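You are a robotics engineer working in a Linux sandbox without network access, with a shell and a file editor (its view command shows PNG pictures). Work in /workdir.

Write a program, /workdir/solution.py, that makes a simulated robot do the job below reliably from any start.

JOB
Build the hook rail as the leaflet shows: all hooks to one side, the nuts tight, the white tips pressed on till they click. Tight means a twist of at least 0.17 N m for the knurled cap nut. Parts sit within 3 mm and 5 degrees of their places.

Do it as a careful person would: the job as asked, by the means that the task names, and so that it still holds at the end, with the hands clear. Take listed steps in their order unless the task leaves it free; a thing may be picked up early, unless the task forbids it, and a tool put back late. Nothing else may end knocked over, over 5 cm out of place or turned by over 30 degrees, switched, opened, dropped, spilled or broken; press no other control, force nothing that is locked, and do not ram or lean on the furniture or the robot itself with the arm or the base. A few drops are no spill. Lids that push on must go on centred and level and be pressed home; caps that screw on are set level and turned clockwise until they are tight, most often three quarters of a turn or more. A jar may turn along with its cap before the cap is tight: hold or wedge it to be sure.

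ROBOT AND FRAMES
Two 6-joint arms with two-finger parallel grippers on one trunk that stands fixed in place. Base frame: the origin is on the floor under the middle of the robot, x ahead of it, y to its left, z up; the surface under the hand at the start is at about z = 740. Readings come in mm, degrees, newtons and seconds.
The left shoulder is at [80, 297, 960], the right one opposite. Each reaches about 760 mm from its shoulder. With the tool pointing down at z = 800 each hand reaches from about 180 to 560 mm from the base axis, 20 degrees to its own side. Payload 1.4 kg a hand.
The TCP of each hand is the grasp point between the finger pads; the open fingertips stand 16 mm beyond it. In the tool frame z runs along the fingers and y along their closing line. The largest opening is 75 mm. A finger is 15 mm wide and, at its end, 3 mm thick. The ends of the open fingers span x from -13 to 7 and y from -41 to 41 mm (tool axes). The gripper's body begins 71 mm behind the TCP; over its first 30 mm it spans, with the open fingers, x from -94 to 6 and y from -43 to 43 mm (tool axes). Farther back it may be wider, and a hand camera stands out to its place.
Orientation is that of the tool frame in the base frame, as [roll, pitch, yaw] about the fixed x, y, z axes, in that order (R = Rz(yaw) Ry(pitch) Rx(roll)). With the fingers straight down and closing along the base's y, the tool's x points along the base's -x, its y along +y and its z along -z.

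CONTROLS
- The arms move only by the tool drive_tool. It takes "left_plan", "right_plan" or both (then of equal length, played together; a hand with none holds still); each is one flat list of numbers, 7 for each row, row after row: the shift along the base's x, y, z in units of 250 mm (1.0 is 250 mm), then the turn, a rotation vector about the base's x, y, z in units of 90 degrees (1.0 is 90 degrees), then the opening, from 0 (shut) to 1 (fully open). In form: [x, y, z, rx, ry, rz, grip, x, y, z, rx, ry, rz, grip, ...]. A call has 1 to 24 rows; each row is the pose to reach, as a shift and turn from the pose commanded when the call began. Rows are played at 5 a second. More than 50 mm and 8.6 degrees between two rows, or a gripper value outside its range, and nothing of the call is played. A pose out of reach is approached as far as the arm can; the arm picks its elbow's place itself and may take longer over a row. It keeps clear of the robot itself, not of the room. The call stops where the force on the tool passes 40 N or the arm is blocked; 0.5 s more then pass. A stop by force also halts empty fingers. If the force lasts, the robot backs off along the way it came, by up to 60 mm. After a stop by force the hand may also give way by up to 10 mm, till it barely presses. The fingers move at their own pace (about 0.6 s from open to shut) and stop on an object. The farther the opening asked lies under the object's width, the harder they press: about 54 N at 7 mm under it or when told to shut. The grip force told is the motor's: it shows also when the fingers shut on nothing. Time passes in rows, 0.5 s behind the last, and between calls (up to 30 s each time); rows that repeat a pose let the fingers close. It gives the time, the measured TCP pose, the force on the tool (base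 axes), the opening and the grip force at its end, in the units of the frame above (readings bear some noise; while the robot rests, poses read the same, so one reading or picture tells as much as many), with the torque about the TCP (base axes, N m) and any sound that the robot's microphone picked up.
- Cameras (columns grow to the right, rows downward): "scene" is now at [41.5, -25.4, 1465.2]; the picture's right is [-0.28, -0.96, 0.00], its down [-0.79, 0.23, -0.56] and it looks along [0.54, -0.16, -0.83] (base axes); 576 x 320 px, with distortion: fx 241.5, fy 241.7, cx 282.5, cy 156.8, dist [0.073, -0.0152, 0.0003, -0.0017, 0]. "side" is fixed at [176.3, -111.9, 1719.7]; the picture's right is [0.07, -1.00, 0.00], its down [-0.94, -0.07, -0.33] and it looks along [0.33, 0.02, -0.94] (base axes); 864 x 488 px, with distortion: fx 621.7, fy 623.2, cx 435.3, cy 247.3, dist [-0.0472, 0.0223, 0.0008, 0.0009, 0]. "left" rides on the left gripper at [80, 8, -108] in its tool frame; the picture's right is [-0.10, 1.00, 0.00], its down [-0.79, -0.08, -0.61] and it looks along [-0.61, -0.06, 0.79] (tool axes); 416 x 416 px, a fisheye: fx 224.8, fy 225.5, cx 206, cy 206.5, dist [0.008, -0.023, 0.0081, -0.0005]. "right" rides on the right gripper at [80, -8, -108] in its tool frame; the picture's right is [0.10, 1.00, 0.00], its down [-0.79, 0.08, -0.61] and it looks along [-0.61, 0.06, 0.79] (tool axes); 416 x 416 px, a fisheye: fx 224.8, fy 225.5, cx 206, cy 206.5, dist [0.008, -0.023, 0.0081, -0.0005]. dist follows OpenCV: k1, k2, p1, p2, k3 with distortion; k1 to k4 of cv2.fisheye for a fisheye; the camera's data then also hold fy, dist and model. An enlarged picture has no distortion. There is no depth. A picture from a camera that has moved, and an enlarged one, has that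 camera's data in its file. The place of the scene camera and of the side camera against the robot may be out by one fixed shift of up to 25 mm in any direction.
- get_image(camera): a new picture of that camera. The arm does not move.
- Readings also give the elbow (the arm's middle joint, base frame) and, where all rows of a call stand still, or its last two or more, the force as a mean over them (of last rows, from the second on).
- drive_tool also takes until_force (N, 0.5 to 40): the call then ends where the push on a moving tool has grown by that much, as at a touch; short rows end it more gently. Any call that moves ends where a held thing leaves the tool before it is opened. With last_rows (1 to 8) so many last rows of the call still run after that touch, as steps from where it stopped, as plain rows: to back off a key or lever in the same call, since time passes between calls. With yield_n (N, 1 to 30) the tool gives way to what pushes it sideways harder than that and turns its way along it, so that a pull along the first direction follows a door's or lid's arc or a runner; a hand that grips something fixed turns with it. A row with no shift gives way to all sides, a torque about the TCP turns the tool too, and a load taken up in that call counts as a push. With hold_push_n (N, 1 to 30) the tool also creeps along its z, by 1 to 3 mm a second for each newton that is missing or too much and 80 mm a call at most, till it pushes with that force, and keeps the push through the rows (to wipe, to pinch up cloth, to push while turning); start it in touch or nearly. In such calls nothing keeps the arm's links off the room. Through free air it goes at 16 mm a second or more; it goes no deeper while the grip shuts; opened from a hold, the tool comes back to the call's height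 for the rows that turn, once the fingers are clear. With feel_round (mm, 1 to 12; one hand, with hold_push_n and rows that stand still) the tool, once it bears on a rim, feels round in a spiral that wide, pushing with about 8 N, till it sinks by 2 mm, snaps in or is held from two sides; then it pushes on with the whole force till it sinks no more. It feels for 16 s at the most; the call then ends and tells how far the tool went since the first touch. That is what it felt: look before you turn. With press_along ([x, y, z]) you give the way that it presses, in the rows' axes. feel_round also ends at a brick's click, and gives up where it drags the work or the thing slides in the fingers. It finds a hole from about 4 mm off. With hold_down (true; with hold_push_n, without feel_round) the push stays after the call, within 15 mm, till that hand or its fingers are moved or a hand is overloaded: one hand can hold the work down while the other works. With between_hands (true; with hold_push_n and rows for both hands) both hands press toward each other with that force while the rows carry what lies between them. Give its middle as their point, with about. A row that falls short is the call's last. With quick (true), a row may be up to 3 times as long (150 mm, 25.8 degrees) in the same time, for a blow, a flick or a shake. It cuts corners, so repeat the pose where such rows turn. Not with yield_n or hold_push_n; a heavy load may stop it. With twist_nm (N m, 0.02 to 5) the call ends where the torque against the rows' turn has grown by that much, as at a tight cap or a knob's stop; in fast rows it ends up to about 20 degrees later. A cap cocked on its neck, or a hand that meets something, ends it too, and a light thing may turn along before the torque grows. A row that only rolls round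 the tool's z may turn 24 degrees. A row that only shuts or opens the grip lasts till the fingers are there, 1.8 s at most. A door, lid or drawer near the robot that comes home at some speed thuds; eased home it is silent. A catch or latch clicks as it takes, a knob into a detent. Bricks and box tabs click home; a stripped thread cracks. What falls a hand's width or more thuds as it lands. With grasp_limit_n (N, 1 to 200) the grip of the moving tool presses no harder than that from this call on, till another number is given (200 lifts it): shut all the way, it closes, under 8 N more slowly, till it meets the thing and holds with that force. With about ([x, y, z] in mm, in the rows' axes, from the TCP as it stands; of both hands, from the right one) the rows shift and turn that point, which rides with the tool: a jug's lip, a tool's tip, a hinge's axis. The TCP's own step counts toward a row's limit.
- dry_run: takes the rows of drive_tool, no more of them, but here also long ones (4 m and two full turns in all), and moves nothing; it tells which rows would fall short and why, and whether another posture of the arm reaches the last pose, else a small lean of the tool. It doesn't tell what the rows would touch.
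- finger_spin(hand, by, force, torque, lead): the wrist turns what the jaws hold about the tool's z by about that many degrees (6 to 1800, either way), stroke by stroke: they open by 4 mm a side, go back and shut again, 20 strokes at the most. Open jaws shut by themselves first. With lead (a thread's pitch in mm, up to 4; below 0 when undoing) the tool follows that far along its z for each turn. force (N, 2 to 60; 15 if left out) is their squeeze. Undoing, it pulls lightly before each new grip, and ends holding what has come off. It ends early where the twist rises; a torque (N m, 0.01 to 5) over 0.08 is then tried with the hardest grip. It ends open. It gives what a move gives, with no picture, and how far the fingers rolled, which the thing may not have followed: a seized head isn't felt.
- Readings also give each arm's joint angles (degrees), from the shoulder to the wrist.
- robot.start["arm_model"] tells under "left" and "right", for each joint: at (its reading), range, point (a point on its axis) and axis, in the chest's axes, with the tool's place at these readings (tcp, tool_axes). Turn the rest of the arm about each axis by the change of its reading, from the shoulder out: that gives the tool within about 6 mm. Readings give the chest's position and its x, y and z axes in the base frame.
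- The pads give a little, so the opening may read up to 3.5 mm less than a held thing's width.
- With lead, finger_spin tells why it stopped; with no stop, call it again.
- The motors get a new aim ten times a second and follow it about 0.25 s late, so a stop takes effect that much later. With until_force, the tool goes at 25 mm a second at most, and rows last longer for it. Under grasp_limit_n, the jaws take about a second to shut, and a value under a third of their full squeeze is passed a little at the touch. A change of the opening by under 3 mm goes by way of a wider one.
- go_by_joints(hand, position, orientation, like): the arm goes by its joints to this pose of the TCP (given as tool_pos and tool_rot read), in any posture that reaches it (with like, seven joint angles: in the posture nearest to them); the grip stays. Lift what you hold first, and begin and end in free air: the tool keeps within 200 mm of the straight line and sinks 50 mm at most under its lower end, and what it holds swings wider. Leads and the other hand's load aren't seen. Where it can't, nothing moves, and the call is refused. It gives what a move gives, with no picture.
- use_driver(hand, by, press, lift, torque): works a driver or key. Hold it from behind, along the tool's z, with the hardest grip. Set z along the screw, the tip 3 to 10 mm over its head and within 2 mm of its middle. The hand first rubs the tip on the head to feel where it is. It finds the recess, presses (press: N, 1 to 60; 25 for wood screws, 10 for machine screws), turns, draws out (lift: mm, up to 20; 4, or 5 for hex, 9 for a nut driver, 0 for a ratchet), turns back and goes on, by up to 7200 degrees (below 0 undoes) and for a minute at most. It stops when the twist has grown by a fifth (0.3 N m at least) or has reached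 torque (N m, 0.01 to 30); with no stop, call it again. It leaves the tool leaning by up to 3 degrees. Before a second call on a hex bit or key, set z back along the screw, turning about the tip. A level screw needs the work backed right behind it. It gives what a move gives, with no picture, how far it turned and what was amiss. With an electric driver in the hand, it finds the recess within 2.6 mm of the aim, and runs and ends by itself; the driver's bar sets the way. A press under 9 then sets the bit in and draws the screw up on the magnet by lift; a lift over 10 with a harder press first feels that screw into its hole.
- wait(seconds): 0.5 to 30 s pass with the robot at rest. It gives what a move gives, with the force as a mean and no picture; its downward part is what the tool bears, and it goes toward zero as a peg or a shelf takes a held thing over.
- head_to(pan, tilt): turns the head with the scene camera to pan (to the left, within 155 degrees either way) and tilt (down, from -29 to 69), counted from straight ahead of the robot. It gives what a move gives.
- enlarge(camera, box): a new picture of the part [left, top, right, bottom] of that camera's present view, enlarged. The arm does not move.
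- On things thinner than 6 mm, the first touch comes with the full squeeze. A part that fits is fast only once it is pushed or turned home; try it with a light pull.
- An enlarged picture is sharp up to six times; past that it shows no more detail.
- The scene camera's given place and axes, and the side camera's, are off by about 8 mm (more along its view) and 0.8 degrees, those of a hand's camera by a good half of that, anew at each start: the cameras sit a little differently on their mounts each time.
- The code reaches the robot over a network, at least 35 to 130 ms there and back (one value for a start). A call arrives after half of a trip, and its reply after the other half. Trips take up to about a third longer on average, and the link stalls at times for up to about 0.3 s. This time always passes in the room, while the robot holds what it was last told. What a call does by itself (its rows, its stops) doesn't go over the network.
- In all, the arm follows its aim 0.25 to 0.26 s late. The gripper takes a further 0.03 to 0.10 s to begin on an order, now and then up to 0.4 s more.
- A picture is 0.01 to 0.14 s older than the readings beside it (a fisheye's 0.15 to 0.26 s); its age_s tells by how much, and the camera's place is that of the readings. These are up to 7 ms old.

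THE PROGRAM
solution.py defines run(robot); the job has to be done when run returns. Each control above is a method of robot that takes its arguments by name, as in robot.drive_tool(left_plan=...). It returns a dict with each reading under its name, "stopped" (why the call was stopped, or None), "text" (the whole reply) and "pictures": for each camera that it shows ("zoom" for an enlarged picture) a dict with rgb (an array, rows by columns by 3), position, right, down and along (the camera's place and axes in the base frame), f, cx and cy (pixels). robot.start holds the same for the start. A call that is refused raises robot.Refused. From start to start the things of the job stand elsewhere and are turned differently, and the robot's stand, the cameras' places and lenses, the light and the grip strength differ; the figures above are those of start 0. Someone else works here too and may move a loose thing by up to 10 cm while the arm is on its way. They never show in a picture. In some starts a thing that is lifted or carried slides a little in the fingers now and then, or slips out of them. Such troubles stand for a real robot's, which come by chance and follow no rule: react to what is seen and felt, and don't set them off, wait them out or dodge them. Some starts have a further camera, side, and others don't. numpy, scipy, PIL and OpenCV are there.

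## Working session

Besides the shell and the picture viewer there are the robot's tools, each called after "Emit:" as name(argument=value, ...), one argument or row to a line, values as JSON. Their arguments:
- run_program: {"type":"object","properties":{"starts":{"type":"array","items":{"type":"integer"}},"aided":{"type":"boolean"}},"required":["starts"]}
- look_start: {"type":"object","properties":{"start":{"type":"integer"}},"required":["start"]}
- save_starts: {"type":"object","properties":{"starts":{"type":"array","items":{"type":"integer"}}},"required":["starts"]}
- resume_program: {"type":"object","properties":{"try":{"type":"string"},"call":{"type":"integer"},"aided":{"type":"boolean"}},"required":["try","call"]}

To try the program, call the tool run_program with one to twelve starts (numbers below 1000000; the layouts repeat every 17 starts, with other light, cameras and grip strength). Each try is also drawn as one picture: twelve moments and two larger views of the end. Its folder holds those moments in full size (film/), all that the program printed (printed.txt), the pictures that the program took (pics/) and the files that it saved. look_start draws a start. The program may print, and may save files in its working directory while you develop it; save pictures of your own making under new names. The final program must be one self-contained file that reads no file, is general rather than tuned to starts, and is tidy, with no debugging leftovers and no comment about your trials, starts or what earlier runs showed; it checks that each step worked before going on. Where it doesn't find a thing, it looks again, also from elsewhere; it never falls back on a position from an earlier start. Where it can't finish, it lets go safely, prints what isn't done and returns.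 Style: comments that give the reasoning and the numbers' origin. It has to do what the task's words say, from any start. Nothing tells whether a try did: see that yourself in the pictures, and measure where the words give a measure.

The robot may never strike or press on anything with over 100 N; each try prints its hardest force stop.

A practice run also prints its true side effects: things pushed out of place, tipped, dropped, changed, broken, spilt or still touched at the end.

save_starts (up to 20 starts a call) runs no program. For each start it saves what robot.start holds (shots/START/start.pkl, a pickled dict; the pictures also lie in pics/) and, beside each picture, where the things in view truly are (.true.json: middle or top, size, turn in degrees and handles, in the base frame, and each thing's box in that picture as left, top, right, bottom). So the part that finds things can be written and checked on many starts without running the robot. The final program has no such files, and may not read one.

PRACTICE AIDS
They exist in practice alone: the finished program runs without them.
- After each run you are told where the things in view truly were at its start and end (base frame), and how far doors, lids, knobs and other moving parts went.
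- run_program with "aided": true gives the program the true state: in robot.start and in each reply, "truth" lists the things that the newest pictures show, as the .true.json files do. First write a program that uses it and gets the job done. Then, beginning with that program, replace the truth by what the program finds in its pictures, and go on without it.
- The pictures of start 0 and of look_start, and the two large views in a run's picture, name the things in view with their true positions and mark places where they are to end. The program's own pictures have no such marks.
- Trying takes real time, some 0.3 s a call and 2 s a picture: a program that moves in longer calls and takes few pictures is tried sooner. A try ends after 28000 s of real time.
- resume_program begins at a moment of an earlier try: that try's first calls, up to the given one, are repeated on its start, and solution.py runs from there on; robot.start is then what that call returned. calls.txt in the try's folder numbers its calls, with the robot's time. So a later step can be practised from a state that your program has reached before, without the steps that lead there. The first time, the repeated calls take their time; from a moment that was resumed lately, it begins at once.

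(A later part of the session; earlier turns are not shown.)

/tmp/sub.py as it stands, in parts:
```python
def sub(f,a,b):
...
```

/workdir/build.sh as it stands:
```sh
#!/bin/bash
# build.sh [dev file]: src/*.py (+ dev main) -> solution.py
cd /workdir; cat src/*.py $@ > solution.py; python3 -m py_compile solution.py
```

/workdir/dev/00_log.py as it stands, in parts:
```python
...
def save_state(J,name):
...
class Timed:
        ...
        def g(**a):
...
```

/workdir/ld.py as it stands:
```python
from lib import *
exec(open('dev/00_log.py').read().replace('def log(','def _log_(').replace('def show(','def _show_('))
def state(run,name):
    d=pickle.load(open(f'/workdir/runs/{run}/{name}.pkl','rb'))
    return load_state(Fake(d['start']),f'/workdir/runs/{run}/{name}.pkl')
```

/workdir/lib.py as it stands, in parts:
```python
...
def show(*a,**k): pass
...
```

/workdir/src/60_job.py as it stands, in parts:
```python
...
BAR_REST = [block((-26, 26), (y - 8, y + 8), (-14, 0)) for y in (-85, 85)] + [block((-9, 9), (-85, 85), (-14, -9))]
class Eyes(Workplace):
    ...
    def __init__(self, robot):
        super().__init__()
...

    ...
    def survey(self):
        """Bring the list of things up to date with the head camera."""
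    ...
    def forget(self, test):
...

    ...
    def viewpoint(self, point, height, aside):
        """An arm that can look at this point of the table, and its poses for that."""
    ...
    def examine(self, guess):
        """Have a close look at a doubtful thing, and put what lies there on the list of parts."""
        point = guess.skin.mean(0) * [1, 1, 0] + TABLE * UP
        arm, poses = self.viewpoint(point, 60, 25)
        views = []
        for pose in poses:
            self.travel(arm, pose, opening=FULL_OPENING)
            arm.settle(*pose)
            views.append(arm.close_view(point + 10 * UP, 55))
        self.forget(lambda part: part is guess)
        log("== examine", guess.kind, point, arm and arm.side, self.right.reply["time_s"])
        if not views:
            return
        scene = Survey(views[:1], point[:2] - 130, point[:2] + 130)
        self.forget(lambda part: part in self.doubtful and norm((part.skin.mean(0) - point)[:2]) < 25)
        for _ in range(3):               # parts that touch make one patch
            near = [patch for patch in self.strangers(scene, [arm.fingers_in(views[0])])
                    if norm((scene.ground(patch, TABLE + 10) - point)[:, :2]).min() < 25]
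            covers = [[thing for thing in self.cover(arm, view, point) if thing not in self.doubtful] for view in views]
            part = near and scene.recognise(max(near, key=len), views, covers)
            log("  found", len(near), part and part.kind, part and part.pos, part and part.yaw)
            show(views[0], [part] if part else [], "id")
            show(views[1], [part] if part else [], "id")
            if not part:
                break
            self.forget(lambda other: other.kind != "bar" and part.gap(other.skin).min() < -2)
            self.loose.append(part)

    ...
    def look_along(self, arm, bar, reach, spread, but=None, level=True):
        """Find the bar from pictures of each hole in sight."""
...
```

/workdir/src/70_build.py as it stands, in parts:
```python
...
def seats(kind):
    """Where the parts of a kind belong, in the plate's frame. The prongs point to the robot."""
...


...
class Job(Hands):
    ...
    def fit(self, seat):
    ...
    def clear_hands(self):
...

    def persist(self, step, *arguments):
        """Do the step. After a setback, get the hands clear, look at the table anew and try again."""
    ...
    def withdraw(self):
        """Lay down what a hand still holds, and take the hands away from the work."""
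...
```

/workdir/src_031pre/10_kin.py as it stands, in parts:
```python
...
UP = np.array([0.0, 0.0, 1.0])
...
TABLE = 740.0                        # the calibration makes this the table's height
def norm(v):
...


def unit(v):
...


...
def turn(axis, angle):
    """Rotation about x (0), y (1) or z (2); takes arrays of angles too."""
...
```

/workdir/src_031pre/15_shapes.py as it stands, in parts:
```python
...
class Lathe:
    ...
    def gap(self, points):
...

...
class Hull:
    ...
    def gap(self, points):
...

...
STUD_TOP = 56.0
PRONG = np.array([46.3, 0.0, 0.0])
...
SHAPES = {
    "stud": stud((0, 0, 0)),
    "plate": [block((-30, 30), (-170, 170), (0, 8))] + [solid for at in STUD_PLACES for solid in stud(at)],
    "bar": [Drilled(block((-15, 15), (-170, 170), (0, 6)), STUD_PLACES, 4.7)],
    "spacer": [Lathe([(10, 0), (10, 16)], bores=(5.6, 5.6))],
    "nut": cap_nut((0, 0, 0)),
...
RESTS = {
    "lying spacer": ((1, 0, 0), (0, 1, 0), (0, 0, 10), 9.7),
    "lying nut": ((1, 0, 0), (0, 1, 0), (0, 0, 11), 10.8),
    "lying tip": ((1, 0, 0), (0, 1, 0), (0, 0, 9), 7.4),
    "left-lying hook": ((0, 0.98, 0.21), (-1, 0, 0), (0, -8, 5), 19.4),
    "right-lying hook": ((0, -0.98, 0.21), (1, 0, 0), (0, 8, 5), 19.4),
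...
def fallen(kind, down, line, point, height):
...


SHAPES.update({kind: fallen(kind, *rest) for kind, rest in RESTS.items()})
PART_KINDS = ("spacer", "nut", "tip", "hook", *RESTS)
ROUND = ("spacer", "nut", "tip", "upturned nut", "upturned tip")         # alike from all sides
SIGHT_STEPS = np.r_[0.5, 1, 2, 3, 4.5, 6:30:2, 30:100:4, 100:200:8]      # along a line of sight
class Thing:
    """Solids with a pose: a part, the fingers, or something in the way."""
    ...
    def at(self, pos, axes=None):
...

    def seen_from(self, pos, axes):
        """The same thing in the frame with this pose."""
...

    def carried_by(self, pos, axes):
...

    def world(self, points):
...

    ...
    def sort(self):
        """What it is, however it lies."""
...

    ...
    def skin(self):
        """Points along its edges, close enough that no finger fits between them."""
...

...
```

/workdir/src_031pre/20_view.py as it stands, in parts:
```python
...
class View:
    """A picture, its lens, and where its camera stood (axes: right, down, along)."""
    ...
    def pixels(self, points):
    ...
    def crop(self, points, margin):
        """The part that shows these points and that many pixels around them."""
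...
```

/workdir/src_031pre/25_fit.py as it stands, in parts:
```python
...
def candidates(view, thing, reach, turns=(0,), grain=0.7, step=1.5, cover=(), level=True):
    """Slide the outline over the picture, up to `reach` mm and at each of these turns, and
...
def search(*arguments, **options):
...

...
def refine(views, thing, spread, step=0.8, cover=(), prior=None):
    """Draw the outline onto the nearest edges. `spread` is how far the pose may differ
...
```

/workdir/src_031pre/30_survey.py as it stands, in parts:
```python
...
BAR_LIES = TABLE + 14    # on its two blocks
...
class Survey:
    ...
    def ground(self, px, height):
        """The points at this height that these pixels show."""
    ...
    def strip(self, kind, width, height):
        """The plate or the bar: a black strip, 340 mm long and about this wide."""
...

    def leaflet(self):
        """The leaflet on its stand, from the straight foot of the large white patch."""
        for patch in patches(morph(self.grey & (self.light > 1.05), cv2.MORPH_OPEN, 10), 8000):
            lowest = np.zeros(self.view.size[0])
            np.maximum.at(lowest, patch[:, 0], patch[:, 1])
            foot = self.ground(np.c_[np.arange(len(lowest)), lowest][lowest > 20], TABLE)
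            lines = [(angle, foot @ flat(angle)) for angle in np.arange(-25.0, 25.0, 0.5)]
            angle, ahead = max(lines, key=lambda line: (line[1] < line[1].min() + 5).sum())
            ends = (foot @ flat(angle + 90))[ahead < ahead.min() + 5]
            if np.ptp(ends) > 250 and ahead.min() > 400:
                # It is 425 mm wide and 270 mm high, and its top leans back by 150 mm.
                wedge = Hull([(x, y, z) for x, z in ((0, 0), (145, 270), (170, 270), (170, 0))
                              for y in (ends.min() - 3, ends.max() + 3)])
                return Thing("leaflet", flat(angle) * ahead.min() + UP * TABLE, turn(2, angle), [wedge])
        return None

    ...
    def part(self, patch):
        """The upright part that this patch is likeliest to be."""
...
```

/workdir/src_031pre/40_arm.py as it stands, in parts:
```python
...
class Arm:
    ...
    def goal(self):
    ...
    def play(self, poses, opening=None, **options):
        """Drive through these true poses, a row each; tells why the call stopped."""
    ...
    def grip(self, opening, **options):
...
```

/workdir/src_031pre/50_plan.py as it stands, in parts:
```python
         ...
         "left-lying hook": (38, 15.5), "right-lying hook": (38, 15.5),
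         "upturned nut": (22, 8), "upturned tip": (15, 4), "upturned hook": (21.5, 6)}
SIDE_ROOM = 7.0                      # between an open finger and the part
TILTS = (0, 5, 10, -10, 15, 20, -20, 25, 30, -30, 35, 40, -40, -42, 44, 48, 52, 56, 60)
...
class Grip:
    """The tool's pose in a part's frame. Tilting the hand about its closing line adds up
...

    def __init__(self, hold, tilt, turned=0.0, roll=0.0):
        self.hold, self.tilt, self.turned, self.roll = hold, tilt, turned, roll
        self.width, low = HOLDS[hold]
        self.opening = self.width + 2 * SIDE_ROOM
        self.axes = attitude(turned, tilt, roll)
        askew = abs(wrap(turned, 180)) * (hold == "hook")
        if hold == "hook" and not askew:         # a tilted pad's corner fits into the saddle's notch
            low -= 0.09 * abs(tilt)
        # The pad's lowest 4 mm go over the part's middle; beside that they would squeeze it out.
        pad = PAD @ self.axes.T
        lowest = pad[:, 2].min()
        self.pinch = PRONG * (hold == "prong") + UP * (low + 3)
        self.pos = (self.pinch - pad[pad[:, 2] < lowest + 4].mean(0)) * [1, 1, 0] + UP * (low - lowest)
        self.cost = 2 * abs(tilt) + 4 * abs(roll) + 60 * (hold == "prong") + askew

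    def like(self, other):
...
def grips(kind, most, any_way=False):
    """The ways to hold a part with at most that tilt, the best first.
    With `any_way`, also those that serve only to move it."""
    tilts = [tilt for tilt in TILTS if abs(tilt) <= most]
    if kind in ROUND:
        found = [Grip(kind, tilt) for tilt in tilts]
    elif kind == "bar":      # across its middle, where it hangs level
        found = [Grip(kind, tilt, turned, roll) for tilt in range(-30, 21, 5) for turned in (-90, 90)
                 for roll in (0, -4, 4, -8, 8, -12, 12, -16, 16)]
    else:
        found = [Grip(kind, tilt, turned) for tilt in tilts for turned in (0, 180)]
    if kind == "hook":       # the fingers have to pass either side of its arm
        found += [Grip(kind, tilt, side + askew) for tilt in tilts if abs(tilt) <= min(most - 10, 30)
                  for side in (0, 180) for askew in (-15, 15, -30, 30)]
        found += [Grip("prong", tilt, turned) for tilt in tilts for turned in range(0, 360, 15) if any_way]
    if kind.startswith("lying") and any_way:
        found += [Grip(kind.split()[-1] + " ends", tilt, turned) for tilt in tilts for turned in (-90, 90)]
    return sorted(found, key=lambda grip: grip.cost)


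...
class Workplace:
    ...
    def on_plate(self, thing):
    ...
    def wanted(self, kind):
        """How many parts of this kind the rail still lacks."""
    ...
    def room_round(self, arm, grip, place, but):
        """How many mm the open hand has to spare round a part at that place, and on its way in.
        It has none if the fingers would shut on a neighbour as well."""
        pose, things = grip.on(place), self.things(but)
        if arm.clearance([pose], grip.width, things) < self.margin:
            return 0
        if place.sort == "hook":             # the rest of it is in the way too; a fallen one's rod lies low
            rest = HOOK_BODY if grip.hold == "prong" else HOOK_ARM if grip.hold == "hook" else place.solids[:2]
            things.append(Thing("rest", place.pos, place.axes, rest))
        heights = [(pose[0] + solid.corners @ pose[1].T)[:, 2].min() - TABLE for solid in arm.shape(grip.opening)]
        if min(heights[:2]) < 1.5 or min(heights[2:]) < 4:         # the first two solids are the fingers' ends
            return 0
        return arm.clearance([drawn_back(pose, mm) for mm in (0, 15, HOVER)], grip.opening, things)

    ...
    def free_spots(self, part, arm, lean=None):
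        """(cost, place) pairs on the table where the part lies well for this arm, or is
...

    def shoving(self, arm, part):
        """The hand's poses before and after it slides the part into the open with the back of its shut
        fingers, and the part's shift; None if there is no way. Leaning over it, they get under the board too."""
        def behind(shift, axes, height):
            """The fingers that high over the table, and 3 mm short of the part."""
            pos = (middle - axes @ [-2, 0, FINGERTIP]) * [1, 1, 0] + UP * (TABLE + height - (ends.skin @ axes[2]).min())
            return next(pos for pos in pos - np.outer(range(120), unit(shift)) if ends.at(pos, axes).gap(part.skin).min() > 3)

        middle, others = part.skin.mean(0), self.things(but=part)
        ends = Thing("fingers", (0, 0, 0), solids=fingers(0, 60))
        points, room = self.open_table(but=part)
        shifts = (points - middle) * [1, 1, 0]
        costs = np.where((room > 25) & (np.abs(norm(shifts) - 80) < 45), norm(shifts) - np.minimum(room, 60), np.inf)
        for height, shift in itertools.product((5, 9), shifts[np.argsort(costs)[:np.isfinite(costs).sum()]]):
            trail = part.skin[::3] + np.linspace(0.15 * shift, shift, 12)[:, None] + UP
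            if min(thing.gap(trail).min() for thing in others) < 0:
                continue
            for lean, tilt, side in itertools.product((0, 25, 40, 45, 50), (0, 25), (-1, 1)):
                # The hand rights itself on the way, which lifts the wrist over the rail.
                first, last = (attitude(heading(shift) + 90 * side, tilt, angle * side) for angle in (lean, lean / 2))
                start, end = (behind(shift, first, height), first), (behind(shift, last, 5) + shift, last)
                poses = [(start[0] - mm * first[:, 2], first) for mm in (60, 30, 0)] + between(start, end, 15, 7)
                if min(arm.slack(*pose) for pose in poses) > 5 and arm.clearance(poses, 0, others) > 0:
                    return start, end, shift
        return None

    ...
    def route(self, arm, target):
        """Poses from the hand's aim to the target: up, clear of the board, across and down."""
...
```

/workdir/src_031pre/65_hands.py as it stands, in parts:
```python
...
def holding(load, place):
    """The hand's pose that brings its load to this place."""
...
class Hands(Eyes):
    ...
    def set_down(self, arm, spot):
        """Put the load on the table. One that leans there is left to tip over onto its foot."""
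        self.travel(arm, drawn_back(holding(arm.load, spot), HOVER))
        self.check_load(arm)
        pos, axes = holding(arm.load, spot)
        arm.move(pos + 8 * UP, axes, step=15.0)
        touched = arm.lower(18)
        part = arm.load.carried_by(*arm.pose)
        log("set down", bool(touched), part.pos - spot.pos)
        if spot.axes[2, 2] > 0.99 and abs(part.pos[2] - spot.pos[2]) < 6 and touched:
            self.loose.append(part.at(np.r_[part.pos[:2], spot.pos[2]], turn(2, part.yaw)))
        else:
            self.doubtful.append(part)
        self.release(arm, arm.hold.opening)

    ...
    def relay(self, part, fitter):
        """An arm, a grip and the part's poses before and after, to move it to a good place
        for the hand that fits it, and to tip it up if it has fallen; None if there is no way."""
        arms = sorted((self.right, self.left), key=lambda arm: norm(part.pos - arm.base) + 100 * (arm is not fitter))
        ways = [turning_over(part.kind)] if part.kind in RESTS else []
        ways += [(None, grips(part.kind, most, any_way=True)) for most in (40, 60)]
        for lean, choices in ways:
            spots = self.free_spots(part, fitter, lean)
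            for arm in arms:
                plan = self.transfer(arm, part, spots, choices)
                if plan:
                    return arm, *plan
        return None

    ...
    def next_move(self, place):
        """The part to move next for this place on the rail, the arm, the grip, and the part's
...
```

View /workdir/pics/m.png

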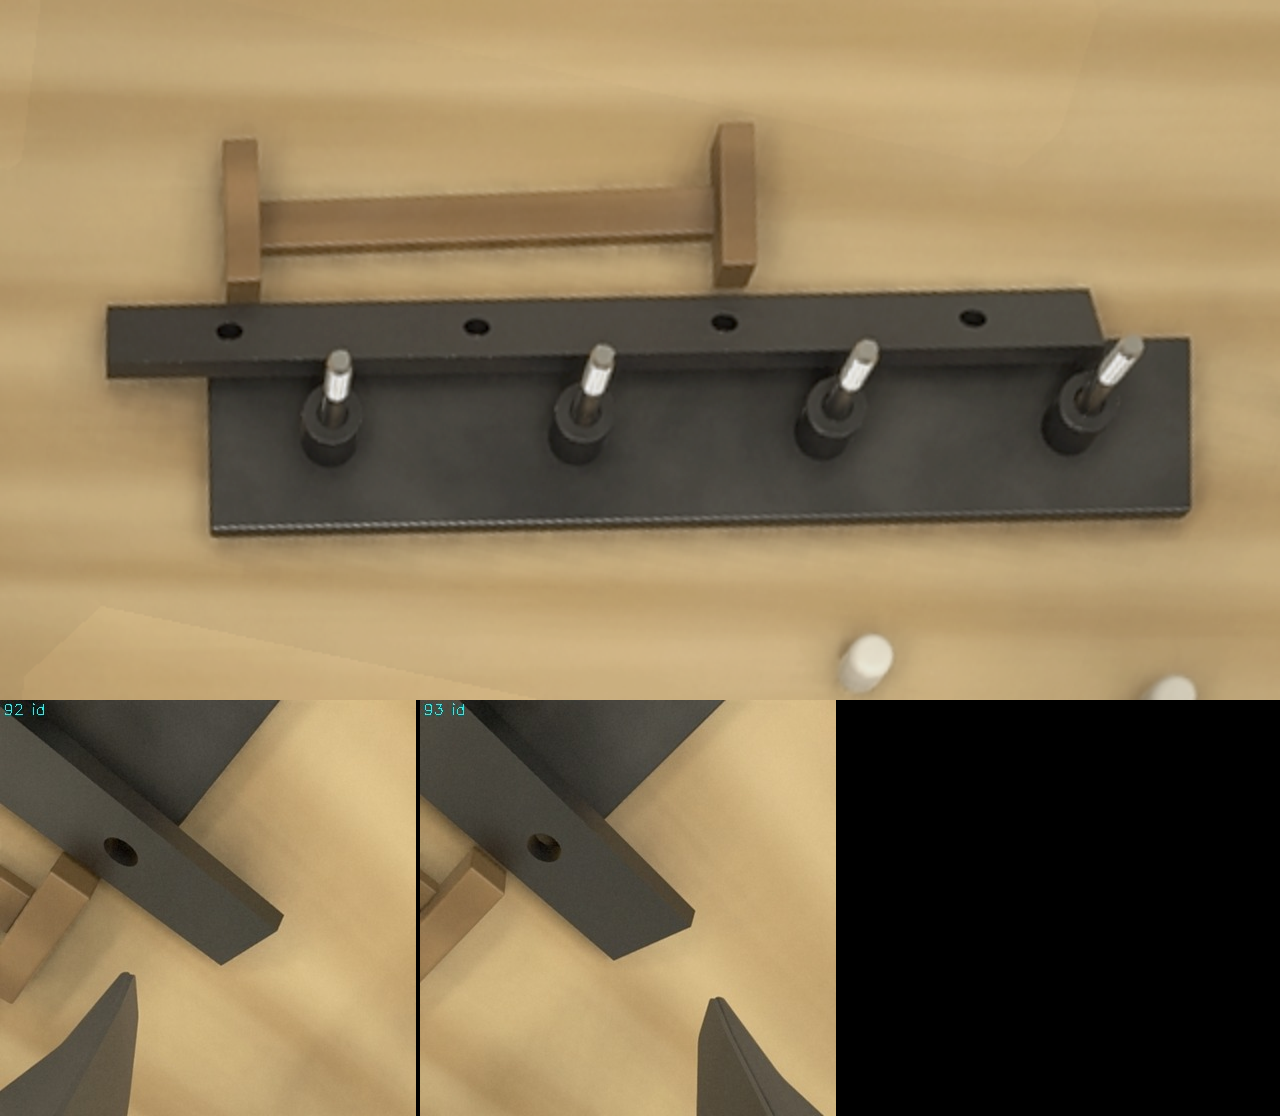

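```bash
cd /workdir && cat runs/02[2-6]_start*/log.txt runs/030_start*/log.txt | grep SETBACK | sed 's/ [0-9.]*$//' | sort | uniq -c | sort -rn; for f in runs/02[46]_start*/log.txt runs/030_start*/log.txt; do python3 - $f <<'EOF'
import sys
f=sys.argv[1];n=0;out=[]
for l in open(f):
    if l.startswith(('== fetch','== relay','== clear')): n+=1;kind=l.split()[2]
    if 'SETBACK' in l and ('slipped' in l): out.append('slip%d:%s'%(n,kind))
    if 'SETBACK' in l and ('not where' in l): out.append('gone%d:%s'%(n,kind))
if out: print(f.split('/')[1],n,' '.join(out))
EOF
done
```

```text
     17 SETBACK no tip is to be found
     15 SETBACK the fingers missed a hook
     12 SETBACK no tip is in sight and in reach
     12 SETBACK no bar is in sight and in reach
      9 SETBACK a spacer is not where it was
      9 SETBACK a hook has slipped out of the hand
      8 SETBACK the right hand was stopped on its way
      8 SETBACK the place for a bar is not in sight
      8 SETBACK no spacer is to be found
      8 SETBACK no hook comes to stand where the right hand can take it
      8 SETBACK a tip is not where it was
      7 SETBACK a hook is not where it was
      6 SETBACK no spacer is in sight and in reach
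      5 SETBACK a hook does not lie in the hand as it should
      4 SETBACK a nut is not where it was
      4 SETBACK a bar sticks on its way down
      3 SETBACK the hand was stopped beside a nut
      3 SETBACK the fingers met something beside a tip
      3 SETBACK no bar is to be found
      3 SETBACK a hook sticks on its way down
      2 SETBACK the fingers missed a lying tip
      1 SETBACK the fingers missed a nut
      1 SETBACK the fingers met something beside a lying tip
      1 SETBACK no hook is in sight and in reach
      1 SETBACK a tip would not go on
      1 SETBACK a spacer sticks on its way down
      1 SETBACK a spacer has slipped out of the hand
      1 SETBACK a spacer does not lie in the hand as it should
      1 SETBACK a nut has slipped out of the hand
      1 SETBACK a nut does not lie in the hand as it should
      1 SETBACK a bar has slipped out of the hand
024_start17 26 gone2:spacer slip10:hook gone20:nut
024_start18 21 gone20:tip
024_start23 19 gone17:tip
024_start27 19 gone15:nut
024_start30 5 gone2:spacer
024_start31 78 gone1:spacer
024_start33 24 slip2:spacer
026_start38 20 gone17:tip
026_start41 20 gone3:spacer
026_start46 22 gone5:spacer
026_start48 25 gone21:tip
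026_start65 26 slip10:hook gone15:nut
030_start59 27 slip1:nut gone6:spacer
030_start63 24 slip9:hook gone16:nut gone22:tip
030_start67 29 gone4:spacer slip10:hook slip17:hook
030_start69 8 slip8:bar
030_start82 27 slip10:hook slip14:hook gone25:tip
```

```bash
cd /workdir && export OMP_NUM_THREADS=1; grep -n "290 + UP" src/60_job.py; grep -n "enough" src/70_build.py; cat > /tmp/t8.py <<'EOF'
import sys,re,time;sys.path.insert(0,'/workdir')
from ld import *
J=state('030_start69','spacer')
ims=[]
for n in ('091','097','103'):
    d=pickle.load(open('runs/030_start69/v%s_map.pkl'%n,'rb'))[0];v=View.__new__(View);v.__dict__.update(d)
    view=v.crop(J.plate.skin,220);t=time.time();fits=[]
    for roll in range(-75,91,15):
        bar=Thing('bar',J.plate.pos*[1,1,0]+UP*(TABLE+8),J.plate.axes@turn(1,roll))
        for c in candidates(view,bar,130,range(-20,21),1.4,4.0)[:2]:
            r=refine([view],search(view,c,3,(-.5,0,.5),step=2),[3,3,2,1,8,1],step=1.5,cover=[])
            fits.append((r.match,roll,c.match,r))
    fits.sort(key=lambda f:-f[0]);print(n,round(time.time()-t,1))
    for m,roll,cm,r in fits[:8]: print('  ',round(m,2),roll,round(float(cm),2),r.pos.round(1),Rotation.from_matrix(r.axes).as_euler('ZXY',degrees=True).round(1))
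EOF
python3 /tmp/t8.py
```

```text
42:        target = arm.base * [1, 1, 0] + flat(outward) * 290 + UP * 1020, attitude(outward, 12)
131:        enough = SLIDES[kind] - dict(spacer=6.0, bar=4.5).get(kind, 2.5)
139:            if depth() > min(5, enough):
148:            if depth() > enough:
155:        if depth() < enough:
091 8.6
   0.94 30 0.66 [ 464.5 -161.4  748.3] [ 0.9 -0.2 24.7]
   0.75 15 0.54 [ 467.  -161.3  747.9] [ 1.  -0.1 16.8]
   0.67 60 0.69 [ 393.6 -198.4  748. ] [ 1.1 -0.1 62.9]
   0.66 15 0.53 [ 462.8 -161.5  748. ] [ 0.9 -0.1 12.8]
   0.65 60 0.68 [ 393.7 -202.6  748. ] [ 1.1 -0.1 62.9]
   0.65 30 0.52 [ 466.  -245.8  748.3] [ 0.9 -0.2 24.7]
   0.64 90 0.6 [ 470.1 -161.4  748.2] [ 0.9 -0.1 92.7]
   0.64 90 0.5 [ 470.1 -161.2  748.2] [ 1.  -0.1 92.7]
097 8.8
   0.91 30 0.65 [ 464.2 -163.2  748.2] [ 0.9 -0.2 24.8]
   0.68 60 0.69 [ 393.4 -199.9  747.9] [ 1.1 -0.1 62.8]
   0.65 60 0.68 [ 393.4 -204.   747.9] [ 1.1 -0.1 62.8]
   0.65 90 0.59 [ 469.8 -163.1  748. ] [ 1.  -0.1 92.5]
   0.64 90 0.49 [ 469.9 -163.4  748. ] [ 1.  -0.1 92.5]
   0.63 30 0.5 [ 465.8 -248.3  748.2] [ 1.1  0.  24.7]
   0.62 15 0.46 [ 462.4 -163.   748. ] [ 1.  -0.2 13. ]
   0.62 15 0.52 [ 462.5 -163.2  747.9] [ 1.1  0.  13. ]
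103 8.6
   0.94 30 0.66 [ 464.5 -161.4  748.2] [ 0.9 -0.2 24.7]
   0.75 15 0.53 [ 467.  -161.3  747.9] [ 1.  -0.1 16.8]
   0.69 60 0.69 [ 393.6 -197.8  748. ] [ 1.1 -0.1 62.9]
   0.67 60 0.68 [ 393.7 -202.5  748. ] [ 1.1 -0.1 62.9]
   0.65 30 0.52 [ 466.  -245.8  748.3] [ 0.9 -0.2 24.7]
   0.64 90 0.59 [ 470.1 -161.4  748.1] [ 1.  -0.1 92.7]
   0.64 15 0.53 [ 462.7 -161.5  748. ] [ 0.9 -0.1 12.8]
   0.64 90 0.49 [ 470.1 -161.3  748.2] [ 1.  -0.1 92.7]
```

```bash
cd /workdir && export OMP_NUM_THREADS=1; grep -n '"bar"' src/*.py | cut -c1-190; cat > /tmp/t9.py <<'EOF'
import sys,re,time;sys.path.insert(0,'/workdir')
from ld import *
for r in sorted(glob.glob('runs/030_start*')):
    J=state(r[5:],'cal')
    out=[]
    for f in sorted(glob.glob(r+'/v*_map.pkl'))[:1]:
        d=pickle.load(open(f,'rb'))[0]
        S=J.map;rgb=S.view.rgb.astype(np.float32);S.view.rgb=rgb
        soft=cv2.GaussianBlur(rgb,(0,0),1.0);around = lambda a: cv2.blur((a * ~S.grey).astype(np.float32), (120, 120)) + 1e-3 * a.mean()
        S.light = soft[..., 1] / (around(soft[..., 1]) / around(np.ones(S.grey.shape)))
        b=S.strip('bar',33,BAR_LIES);print(r,round(b.match,2),b.pos.round(1))
EOF
python3 /tmp/t9.py
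```

```text
src/15_shapes.py:153:    "bar": [Drilled(block((-15, 15), (-170, 170), (0, 6)), STUD_PLACES, 4.7)],
src/50_plan.py:7:HOLDS = {"spacer": (20, 3), "nut": (22, 5), "tip": (15, 3), "hook": (20, 10), "prong": (7, 27), "bar": (30, -3),
src/50_plan.py:51:    elif kind == "bar":      # across its middle, where it hangs level
src/50_plan.py:100:        return (1 if kind == "bar" else len(STUD_PLACES)) - sum(part.kind == kind for part in self.fitted)
src/60_job.py:80:        self.forget(lambda part: part.kind == "bar")
src/60_job.py:81:        bar = self.wanted("bar") and self.map.strip("bar", 33, BAR_LIES)
src/60_job.py:98:        parts = [part for part in self.loose + self.doubtful if part.kind != "bar"
src/60_job.py:151:            self.forget(lambda other: other.kind != "bar" and part.gap(other.skin).min() < -2)
src/60_job.py:180:                if not found() and part in self.loose and part.kind != "bar":
src/60_job.py:193:            if not found() and sort != "bar":
src/60_job.py:195:        if not mistaken(self.loose[:] if sort != "bar" else []):
src/60_job.py:208:        if part.kind == "bar":
src/65_hands.py:37:            part = fits[-1] if part.kind == "bar" else crossing(fits, height)
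src/65_hands.py:154:                    plan = part.kind != "bar" and self.relay(part, fitter)
src/65_hands.py:161:        ways = ((part, arm, self.shoving(arm, part)) for part in parts for arm in (self.right, self.left) if part.kind != "bar")
src/65_hands.py:190:            if len(self.known_parts()) < sum(map(self.wanted, ("bar", "spacer", "hook", "nut", "tip"))):
src/70_build.py:22:    if kind == "bar":
src/70_build.py:43:        if kind == "bar":
src/70_build.py:99:            hover = pos + 18 * UP + across * (40 if kind == "bar" else 34), axes
src/70_build.py:104:        if kind == "bar":
src/70_build.py:133:        rise, swings = (9, (0, 0.6, -0.6)) if kind == "bar" else (5, (0,))
runs/030_start112 0.86 [ 476.  -132.6  756.2]
runs/030_start53 0.94 [ 582.6 -109.4  758.8]
runs/030_start54 0.85 [511.5 -90.4 759.6]
runs/030_start55 0.85 [ 521.1 -148.8  754.8]
runs/030_start56 0.98 [ 568.3 -192.4  758.4]
runs/030_start59 0.86 [556.8 -88.1 756.1]
runs/030_start62 0.91 [ 587.6 -333.1  759.2]
runs/030_start63 0.93 [ 564.5 -186.7  755.7]
runs/030_start66 0.87 [ 586.9 -177.7  753.8]
runs/030_start67 0.97 [ 602.9 -164.2  755.5]
runs/030_start69 0.87 [ 508.  -122.9  755.9]
runs/030_start82 0.86 [ 552.8 -102.3  755.6]
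```

```bash
cd /workdir && export OMP_NUM_THREADS=1; cat > /tmp/p4.py <<'EOF'
from sub import sub
sub('src/15_shapes.py','''SHAPES.update({kind: fallen(kind, *rest) for kind, rest in RESTS.items()})
''','''SHAPES.update({kind: fallen(kind, *rest) for kind, rest in RESTS.items()})
SHAPES["fallen bar"] = SHAPES["bar"]     # anywhere but flat on its rest, at any roll
''')
sub('src/30_survey.py','''    def leaflet(self):
''','''    def fallen_bar(self, near, things):
        """The bar within 170 mm of that place, leaning on these things in whatever way, or None."""
        view, fits = self.view.crop(near.skin, 260), []
        for roll in range(-45, 135, 15):
            guess = Thing("fallen bar", near.pos * [1, 1, 0] + (TABLE + 10) * UP, near.axes @ turn(1, roll))
            fits += [refine([view], search(view, rough, 3, (-0.5, 0, 0.5), step=2), [3, 3, 5, 2, 8, 1], step=1.5)
                     for rough in candidates(view, guess, 170, range(-24, 25), 1.4, 4.0)]
        found = max(fits, key=lambda fit: fit.match)
        log("fallen bar", found.pos, Rotation.from_matrix(found.axes).as_euler("ZXY", degrees=True), np.sort([f.match for f in fits])[::-1][:6] * 100)
        show(view, [found], "fallen")
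        # The plate's edges alone match up to 0.7. The bar lies as low along the line of sight as it can.
        px = self.view.pixels(found.pos)
        trials = (found.at(self.ground(px, height)) for height in np.arange(TABLE - 3, TABLE + 90, 0.5))
        return next((bar for bar in trials if found.match > 0.72 and bar.skin[:, 2].min() > TABLE - 0.3 and all(
            min(bar.gap(thing.skin).min(), thing.gap(bar.skin).min()) > -1.5 for thing in things)), None)

    def leaflet(self):
''')
sub('src/50_plan.py','''"upturned hook": (21.5, 6)}
''','''"upturned hook": (21.5, 6),
         "flat bar": (30, 2.5), "bar on edge": (6, 14)}
''')
sub('src/50_plan.py','''    def __init__(self, hold, tilt, turned=0.0, roll=0.0):
''','''    def __init__(self, hold, tilt, turned=0.0, roll=0.0, along=0.0):
''')
sub('src/50_plan.py','''            low -= 0.09 * abs(tilt)
''','''            low -= 0.09 * abs(tilt)
        if hold == "flat bar":                   # the higher finger of a rolled hand has to reach its side too
            low -= 15 * np.tan(np.radians(abs(roll)))
''')
sub('src/50_plan.py','''        self.pinch = PRONG * (hold == "prong") + UP * (low + 3)
''','''        self.pinch = PRONG * (hold == "prong") + [0, along, low + 3]
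''')
sub('src/50_plan.py','''        self.cost = 2 * abs(tilt) + 4 * abs(roll) + 60 * (hold == "prong") + askew
''','''        self.cost = 2 * abs(tilt) + 4 * abs(roll) + abs(along) + askew + 60 * (hold in ("prong", "flat bar"))
        if hold == "bar on edge":
            self.axes = turn(1, -90) @ self.axes
            self.pos, self.pinch = (turn(1, -90) @ (point - 15 * UP) + 3 * UP for point in (self.pos, self.pinch))
''')
sub('src/50_plan.py','''    else:
        found = [Grip(kind, tilt, turned) for tilt in tilts for turned in (0, 180)]
''','''    elif kind == "fallen bar":       # near enough to its middle that the pads keep it from swinging down
        found = [Grip(hold, tilt, turned, roll, along) for hold, most in (("bar", 15), ("flat bar", 25), ("bar on edge", 30))
                 for tilt in (-20, -10, 0, 10, 20) for turned in (-90, 90)
                 for roll in range(-most, most + 1, 5) for along in range(-60, 61, 20)]
    else:
        found = [Grip(kind, tilt, turned) for tilt in tilts for turned in (0, 180)]
''')
sub('src/50_plan.py','''        if min(heights[:2]) < 1.5 or''','''        if min(heights[:2]) < min(self.margin, 1.5) or''')
sub('src/50_plan.py','''    def shoving(self, arm, part):
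''','''    def rest_spots(self, bar):
        """(cost, place) pairs for a fallen bar on its rest: flat, or leaning so that it drops flat there."""
        spots = []
        for lean, along in itertools.product((0, -15, 15, 65, 115), (0, -30, 30)):
            leaning = bar.at((0, 0, 0), turn(1, lean))
            edge = leaning.skin[leaning.skin[:, 2].argmin()]
            side = np.sign(edge[0] - leaning.world(3 * UP)[0])
            place = leaning.at([15 * side - edge[0], along, -edge[2]])
            spots.append((abs(lean) / 3 + abs(along) / 3, place.carried_by(self.blocks[0].pos, self.blocks[0].axes)))
        return spots

    def shoving(self, arm, part):
''')
sub('src/60_job.py','''        self.forget(lambda part: part.kind == "bar")
        bar = self.wanted("bar") and self.map.strip("bar", 33, BAR_LIES)
        if bar:
            self.blocks = self.blocks or [Thing("rest", level(bar, BAR_LIES).pos, bar.axes, BAR_REST)]
            on_rest = self.blocks[0].gap(level(bar, BAR_LIES).pos) < 20
            self.loose.append(level(bar, BAR_LIES if on_rest else TABLE))
''','''        self.forget(lambda part: part.sort == "bar")
        bar = self.wanted("bar") and self.map.strip("bar", 33, BAR_LIES)
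        if bar:
            self.blocks = self.blocks or [Thing("rest", level(bar, BAR_LIES).pos, bar.axes, BAR_REST)]
            on_rest = (np.abs(level(bar, BAR_LIES).seen_from(self.blocks[0].pos, self.blocks[0].axes).pos) < (26, 80, 9)).all()
            bar = level(bar, BAR_LIES) if first or on_rest and bar.match > 0.75 else None
        if self.wanted("bar") and self.blocks and not bar:
            between_both = self.plate.at((self.plate.pos + self.blocks[0].pos) / 2)
            bar = self.map.fallen_bar(between_both, [self.plate] + self.fitted + self.blocks)
        self.loose += [bar] if bar else []
''')
sub('src/60_job.py','''self.doubtful if part.kind != "bar"
''','''self.doubtful if part.sort != "bar"
''')
sub('src/60_job.py','''other.kind != "bar" and part.gap''','''other.sort != "bar" and part.gap''')
sub('src/60_job.py','''part in self.loose and part.kind != "bar":''','''part in self.loose and part.sort != "bar":''')
sub('src/60_job.py','''        point = guess.skin.mean(0) * [1, 1, 0] + TABLE * UP
        arm, poses = self.viewpoint(point, 60, 25)
''','''        if guess.sort == "bar":          # only the head camera shows all of it
            self.survey()
            return
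        point = guess.skin.mean(0) * [1, 1, 0] + TABLE * UP
        arm, poses = self.viewpoint(point, 60, 25)
''')
sub('src/60_job.py','''        if part.kind == "bar":
            return self.look_along(arm, part, reach, spread + [1.0], **options)
''','''        if part.sort == "bar":
            leaning = np.array([0, 0, 1, 1.5, 2]) * (part.kind == "fallen bar")
            return self.look_along(arm, part, reach, [*spread + leaning, 1.0], **options)
''')
sub('src/65_hands.py','''fits[-1] if part.kind == "bar" else''','''fits[-1] if part.sort == "bar" else''')
sub('src/65_hands.py','''        if spot.axes[2, 2] > 0.99 and abs(part.pos[2] - spot.pos[2]) < 6 and touched:
''','''        if spot.axes[2, 2] > 0.99 and abs(part.pos[2] - spot.pos[2]) < 6 and touched and part.sort != "bar":
''')
sub('src/65_hands.py','''        for lean, choices in ways:
            spots = self.free_spots(part, fitter, lean)
''','''        for lean, choices in ways[:1 if part.sort == "bar" else None]:
            spots = self.rest_spots(part) if part.sort == "bar" else self.free_spots(part, fitter, lean)
''')
sub('src/65_hands.py','''(self.right, self.left) if part.kind != "bar")''','''(self.right, self.left) if part.sort != "bar")''')
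EOF
PYTHONPATH=. python3 /tmp/p4.py; cat > /tmp/t10.py <<'EOF'
import sys,re,time;sys.path.insert(0,'/workdir')
from ld import *
J=state('030_start69','spacer')
def log(*a): print(*a)
import lib;lib.log=log
d=pickle.load(open('runs/030_start69/v091_map.pkl','rb'))[0];v=View.__new__(View);v.__dict__.update(d);J.map.view=v
t=time.time();bar=J.map.fallen_bar(J.plate.at((J.plate.pos+J.blocks[0].pos)/2),[J.plate]+J.fitted+J.blocks);print(time.time()-t,bar and bar.pos,bar and bar.skin[:,2].min(),J.plate.pos,J.blocks[0].pos)
J.forget(lambda p:p.sort=='bar');J.loose.append(bar)
t=time.time();mv=J.next_move(J.on_plate(seats('bar')[0]));print(time.time()-t,J.margin)
if mv: p,A,g,s,e=mv;print(A.side,g.hold,g.tilt,g.turned,g.roll,g.pinch,e.pos,Rotation.from_matrix(e.axes).as_euler('ZXY',degrees=True))
EOF
python3 /tmp/t10.py
```

```text
fallen bar [ 463.62742702 -161.29930883  749.74275771] [ 1.05706107  0.09570677 24.78626938] [92.38302503 92.05658324 73.95944504 68.93305439 65.99147122 65.2733119 ]
13.051192045211792 [ 465.59971408 -161.96269388  746.5       ] 739.9275233094025 [ 432.34131866 -196.99535124  739.29028053] [ 509.27833743 -123.18170283  754.        ]
22.748235940933228 0.3
right flat bar 0 90 -15 [ 0.         40.          1.48076211] [ 509.27833743 -123.18170283  754.        ] [ 1.91899964 -0.         -0.00000001]
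```

```bash
cd /workdir && cat > dev/e10.py <<'EOF'

def run(robot):
    import traceback
    J=Job(Timed(robot))
    try:
        J.persist(lambda: J.plate or J.survey());J.persist(J.calibrate,J.right);J.persist(J.calibrate,J.left)
        for seat in seats('spacer'): J.persist(J.fit,seat)
        save_state(J,'spacer');seat=seats('bar')[0]
        rng=np.random.default_rng(int(J.plate.pos[0]*100))
        for k,s in enumerate(rng.permutation([.2,.45,.7,.9])+rng.uniform(-.12,.12,4)):
            arm,place=J.persist(J.fetch,seat)
            pos,axes=holding(arm.load,place.at(J.plate.world(UP*STUD_TOP)))
            across=unit(axes[:,1]*[1,1,0]);across*=np.sign(across@(arm.base-pos))
            poses=J.route(arm,(pos+18*UP+40*across,axes))
            way=np.cumsum(norm(np.diff([arm.goal[0]]+[p for p,_ in poses],axis=0)[:,:2]))
            n=int(np.searchsorted(way,min(s,1)*way[-1]-1e-6))
            arm.play(poses[:n+1]);b=arm.load.carried_by(*arm.pose).seen_from(J.plate.pos,J.plate.axes)
            arm.load=None;arm.grip(40);arm.grip(40)
            log('DROP',k,s,b.pos,'rest',J.blocks[0].seen_from(J.plate.pos,J.plate.axes).pos)
            J.persist(lambda:(J.clear_hands(),J.survey()));save_state(J,'drop%d'%k)
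            for b in J.loose:
                if b.sort=='bar': b=b.seen_from(J.plate.pos,J.plate.axes);log('LIES',b.kind,b.pos,Rotation.from_matrix(b.axes).as_euler('ZXY',degrees=True))
        J.persist(J.fit,seat);log('DONE')
    except Exception:
        log('FAILED',traceback.format_exc())
    J.withdraw()
EOF
./build.sh dev/00_log.py dev/e10.py
```

```text
(no output)
```

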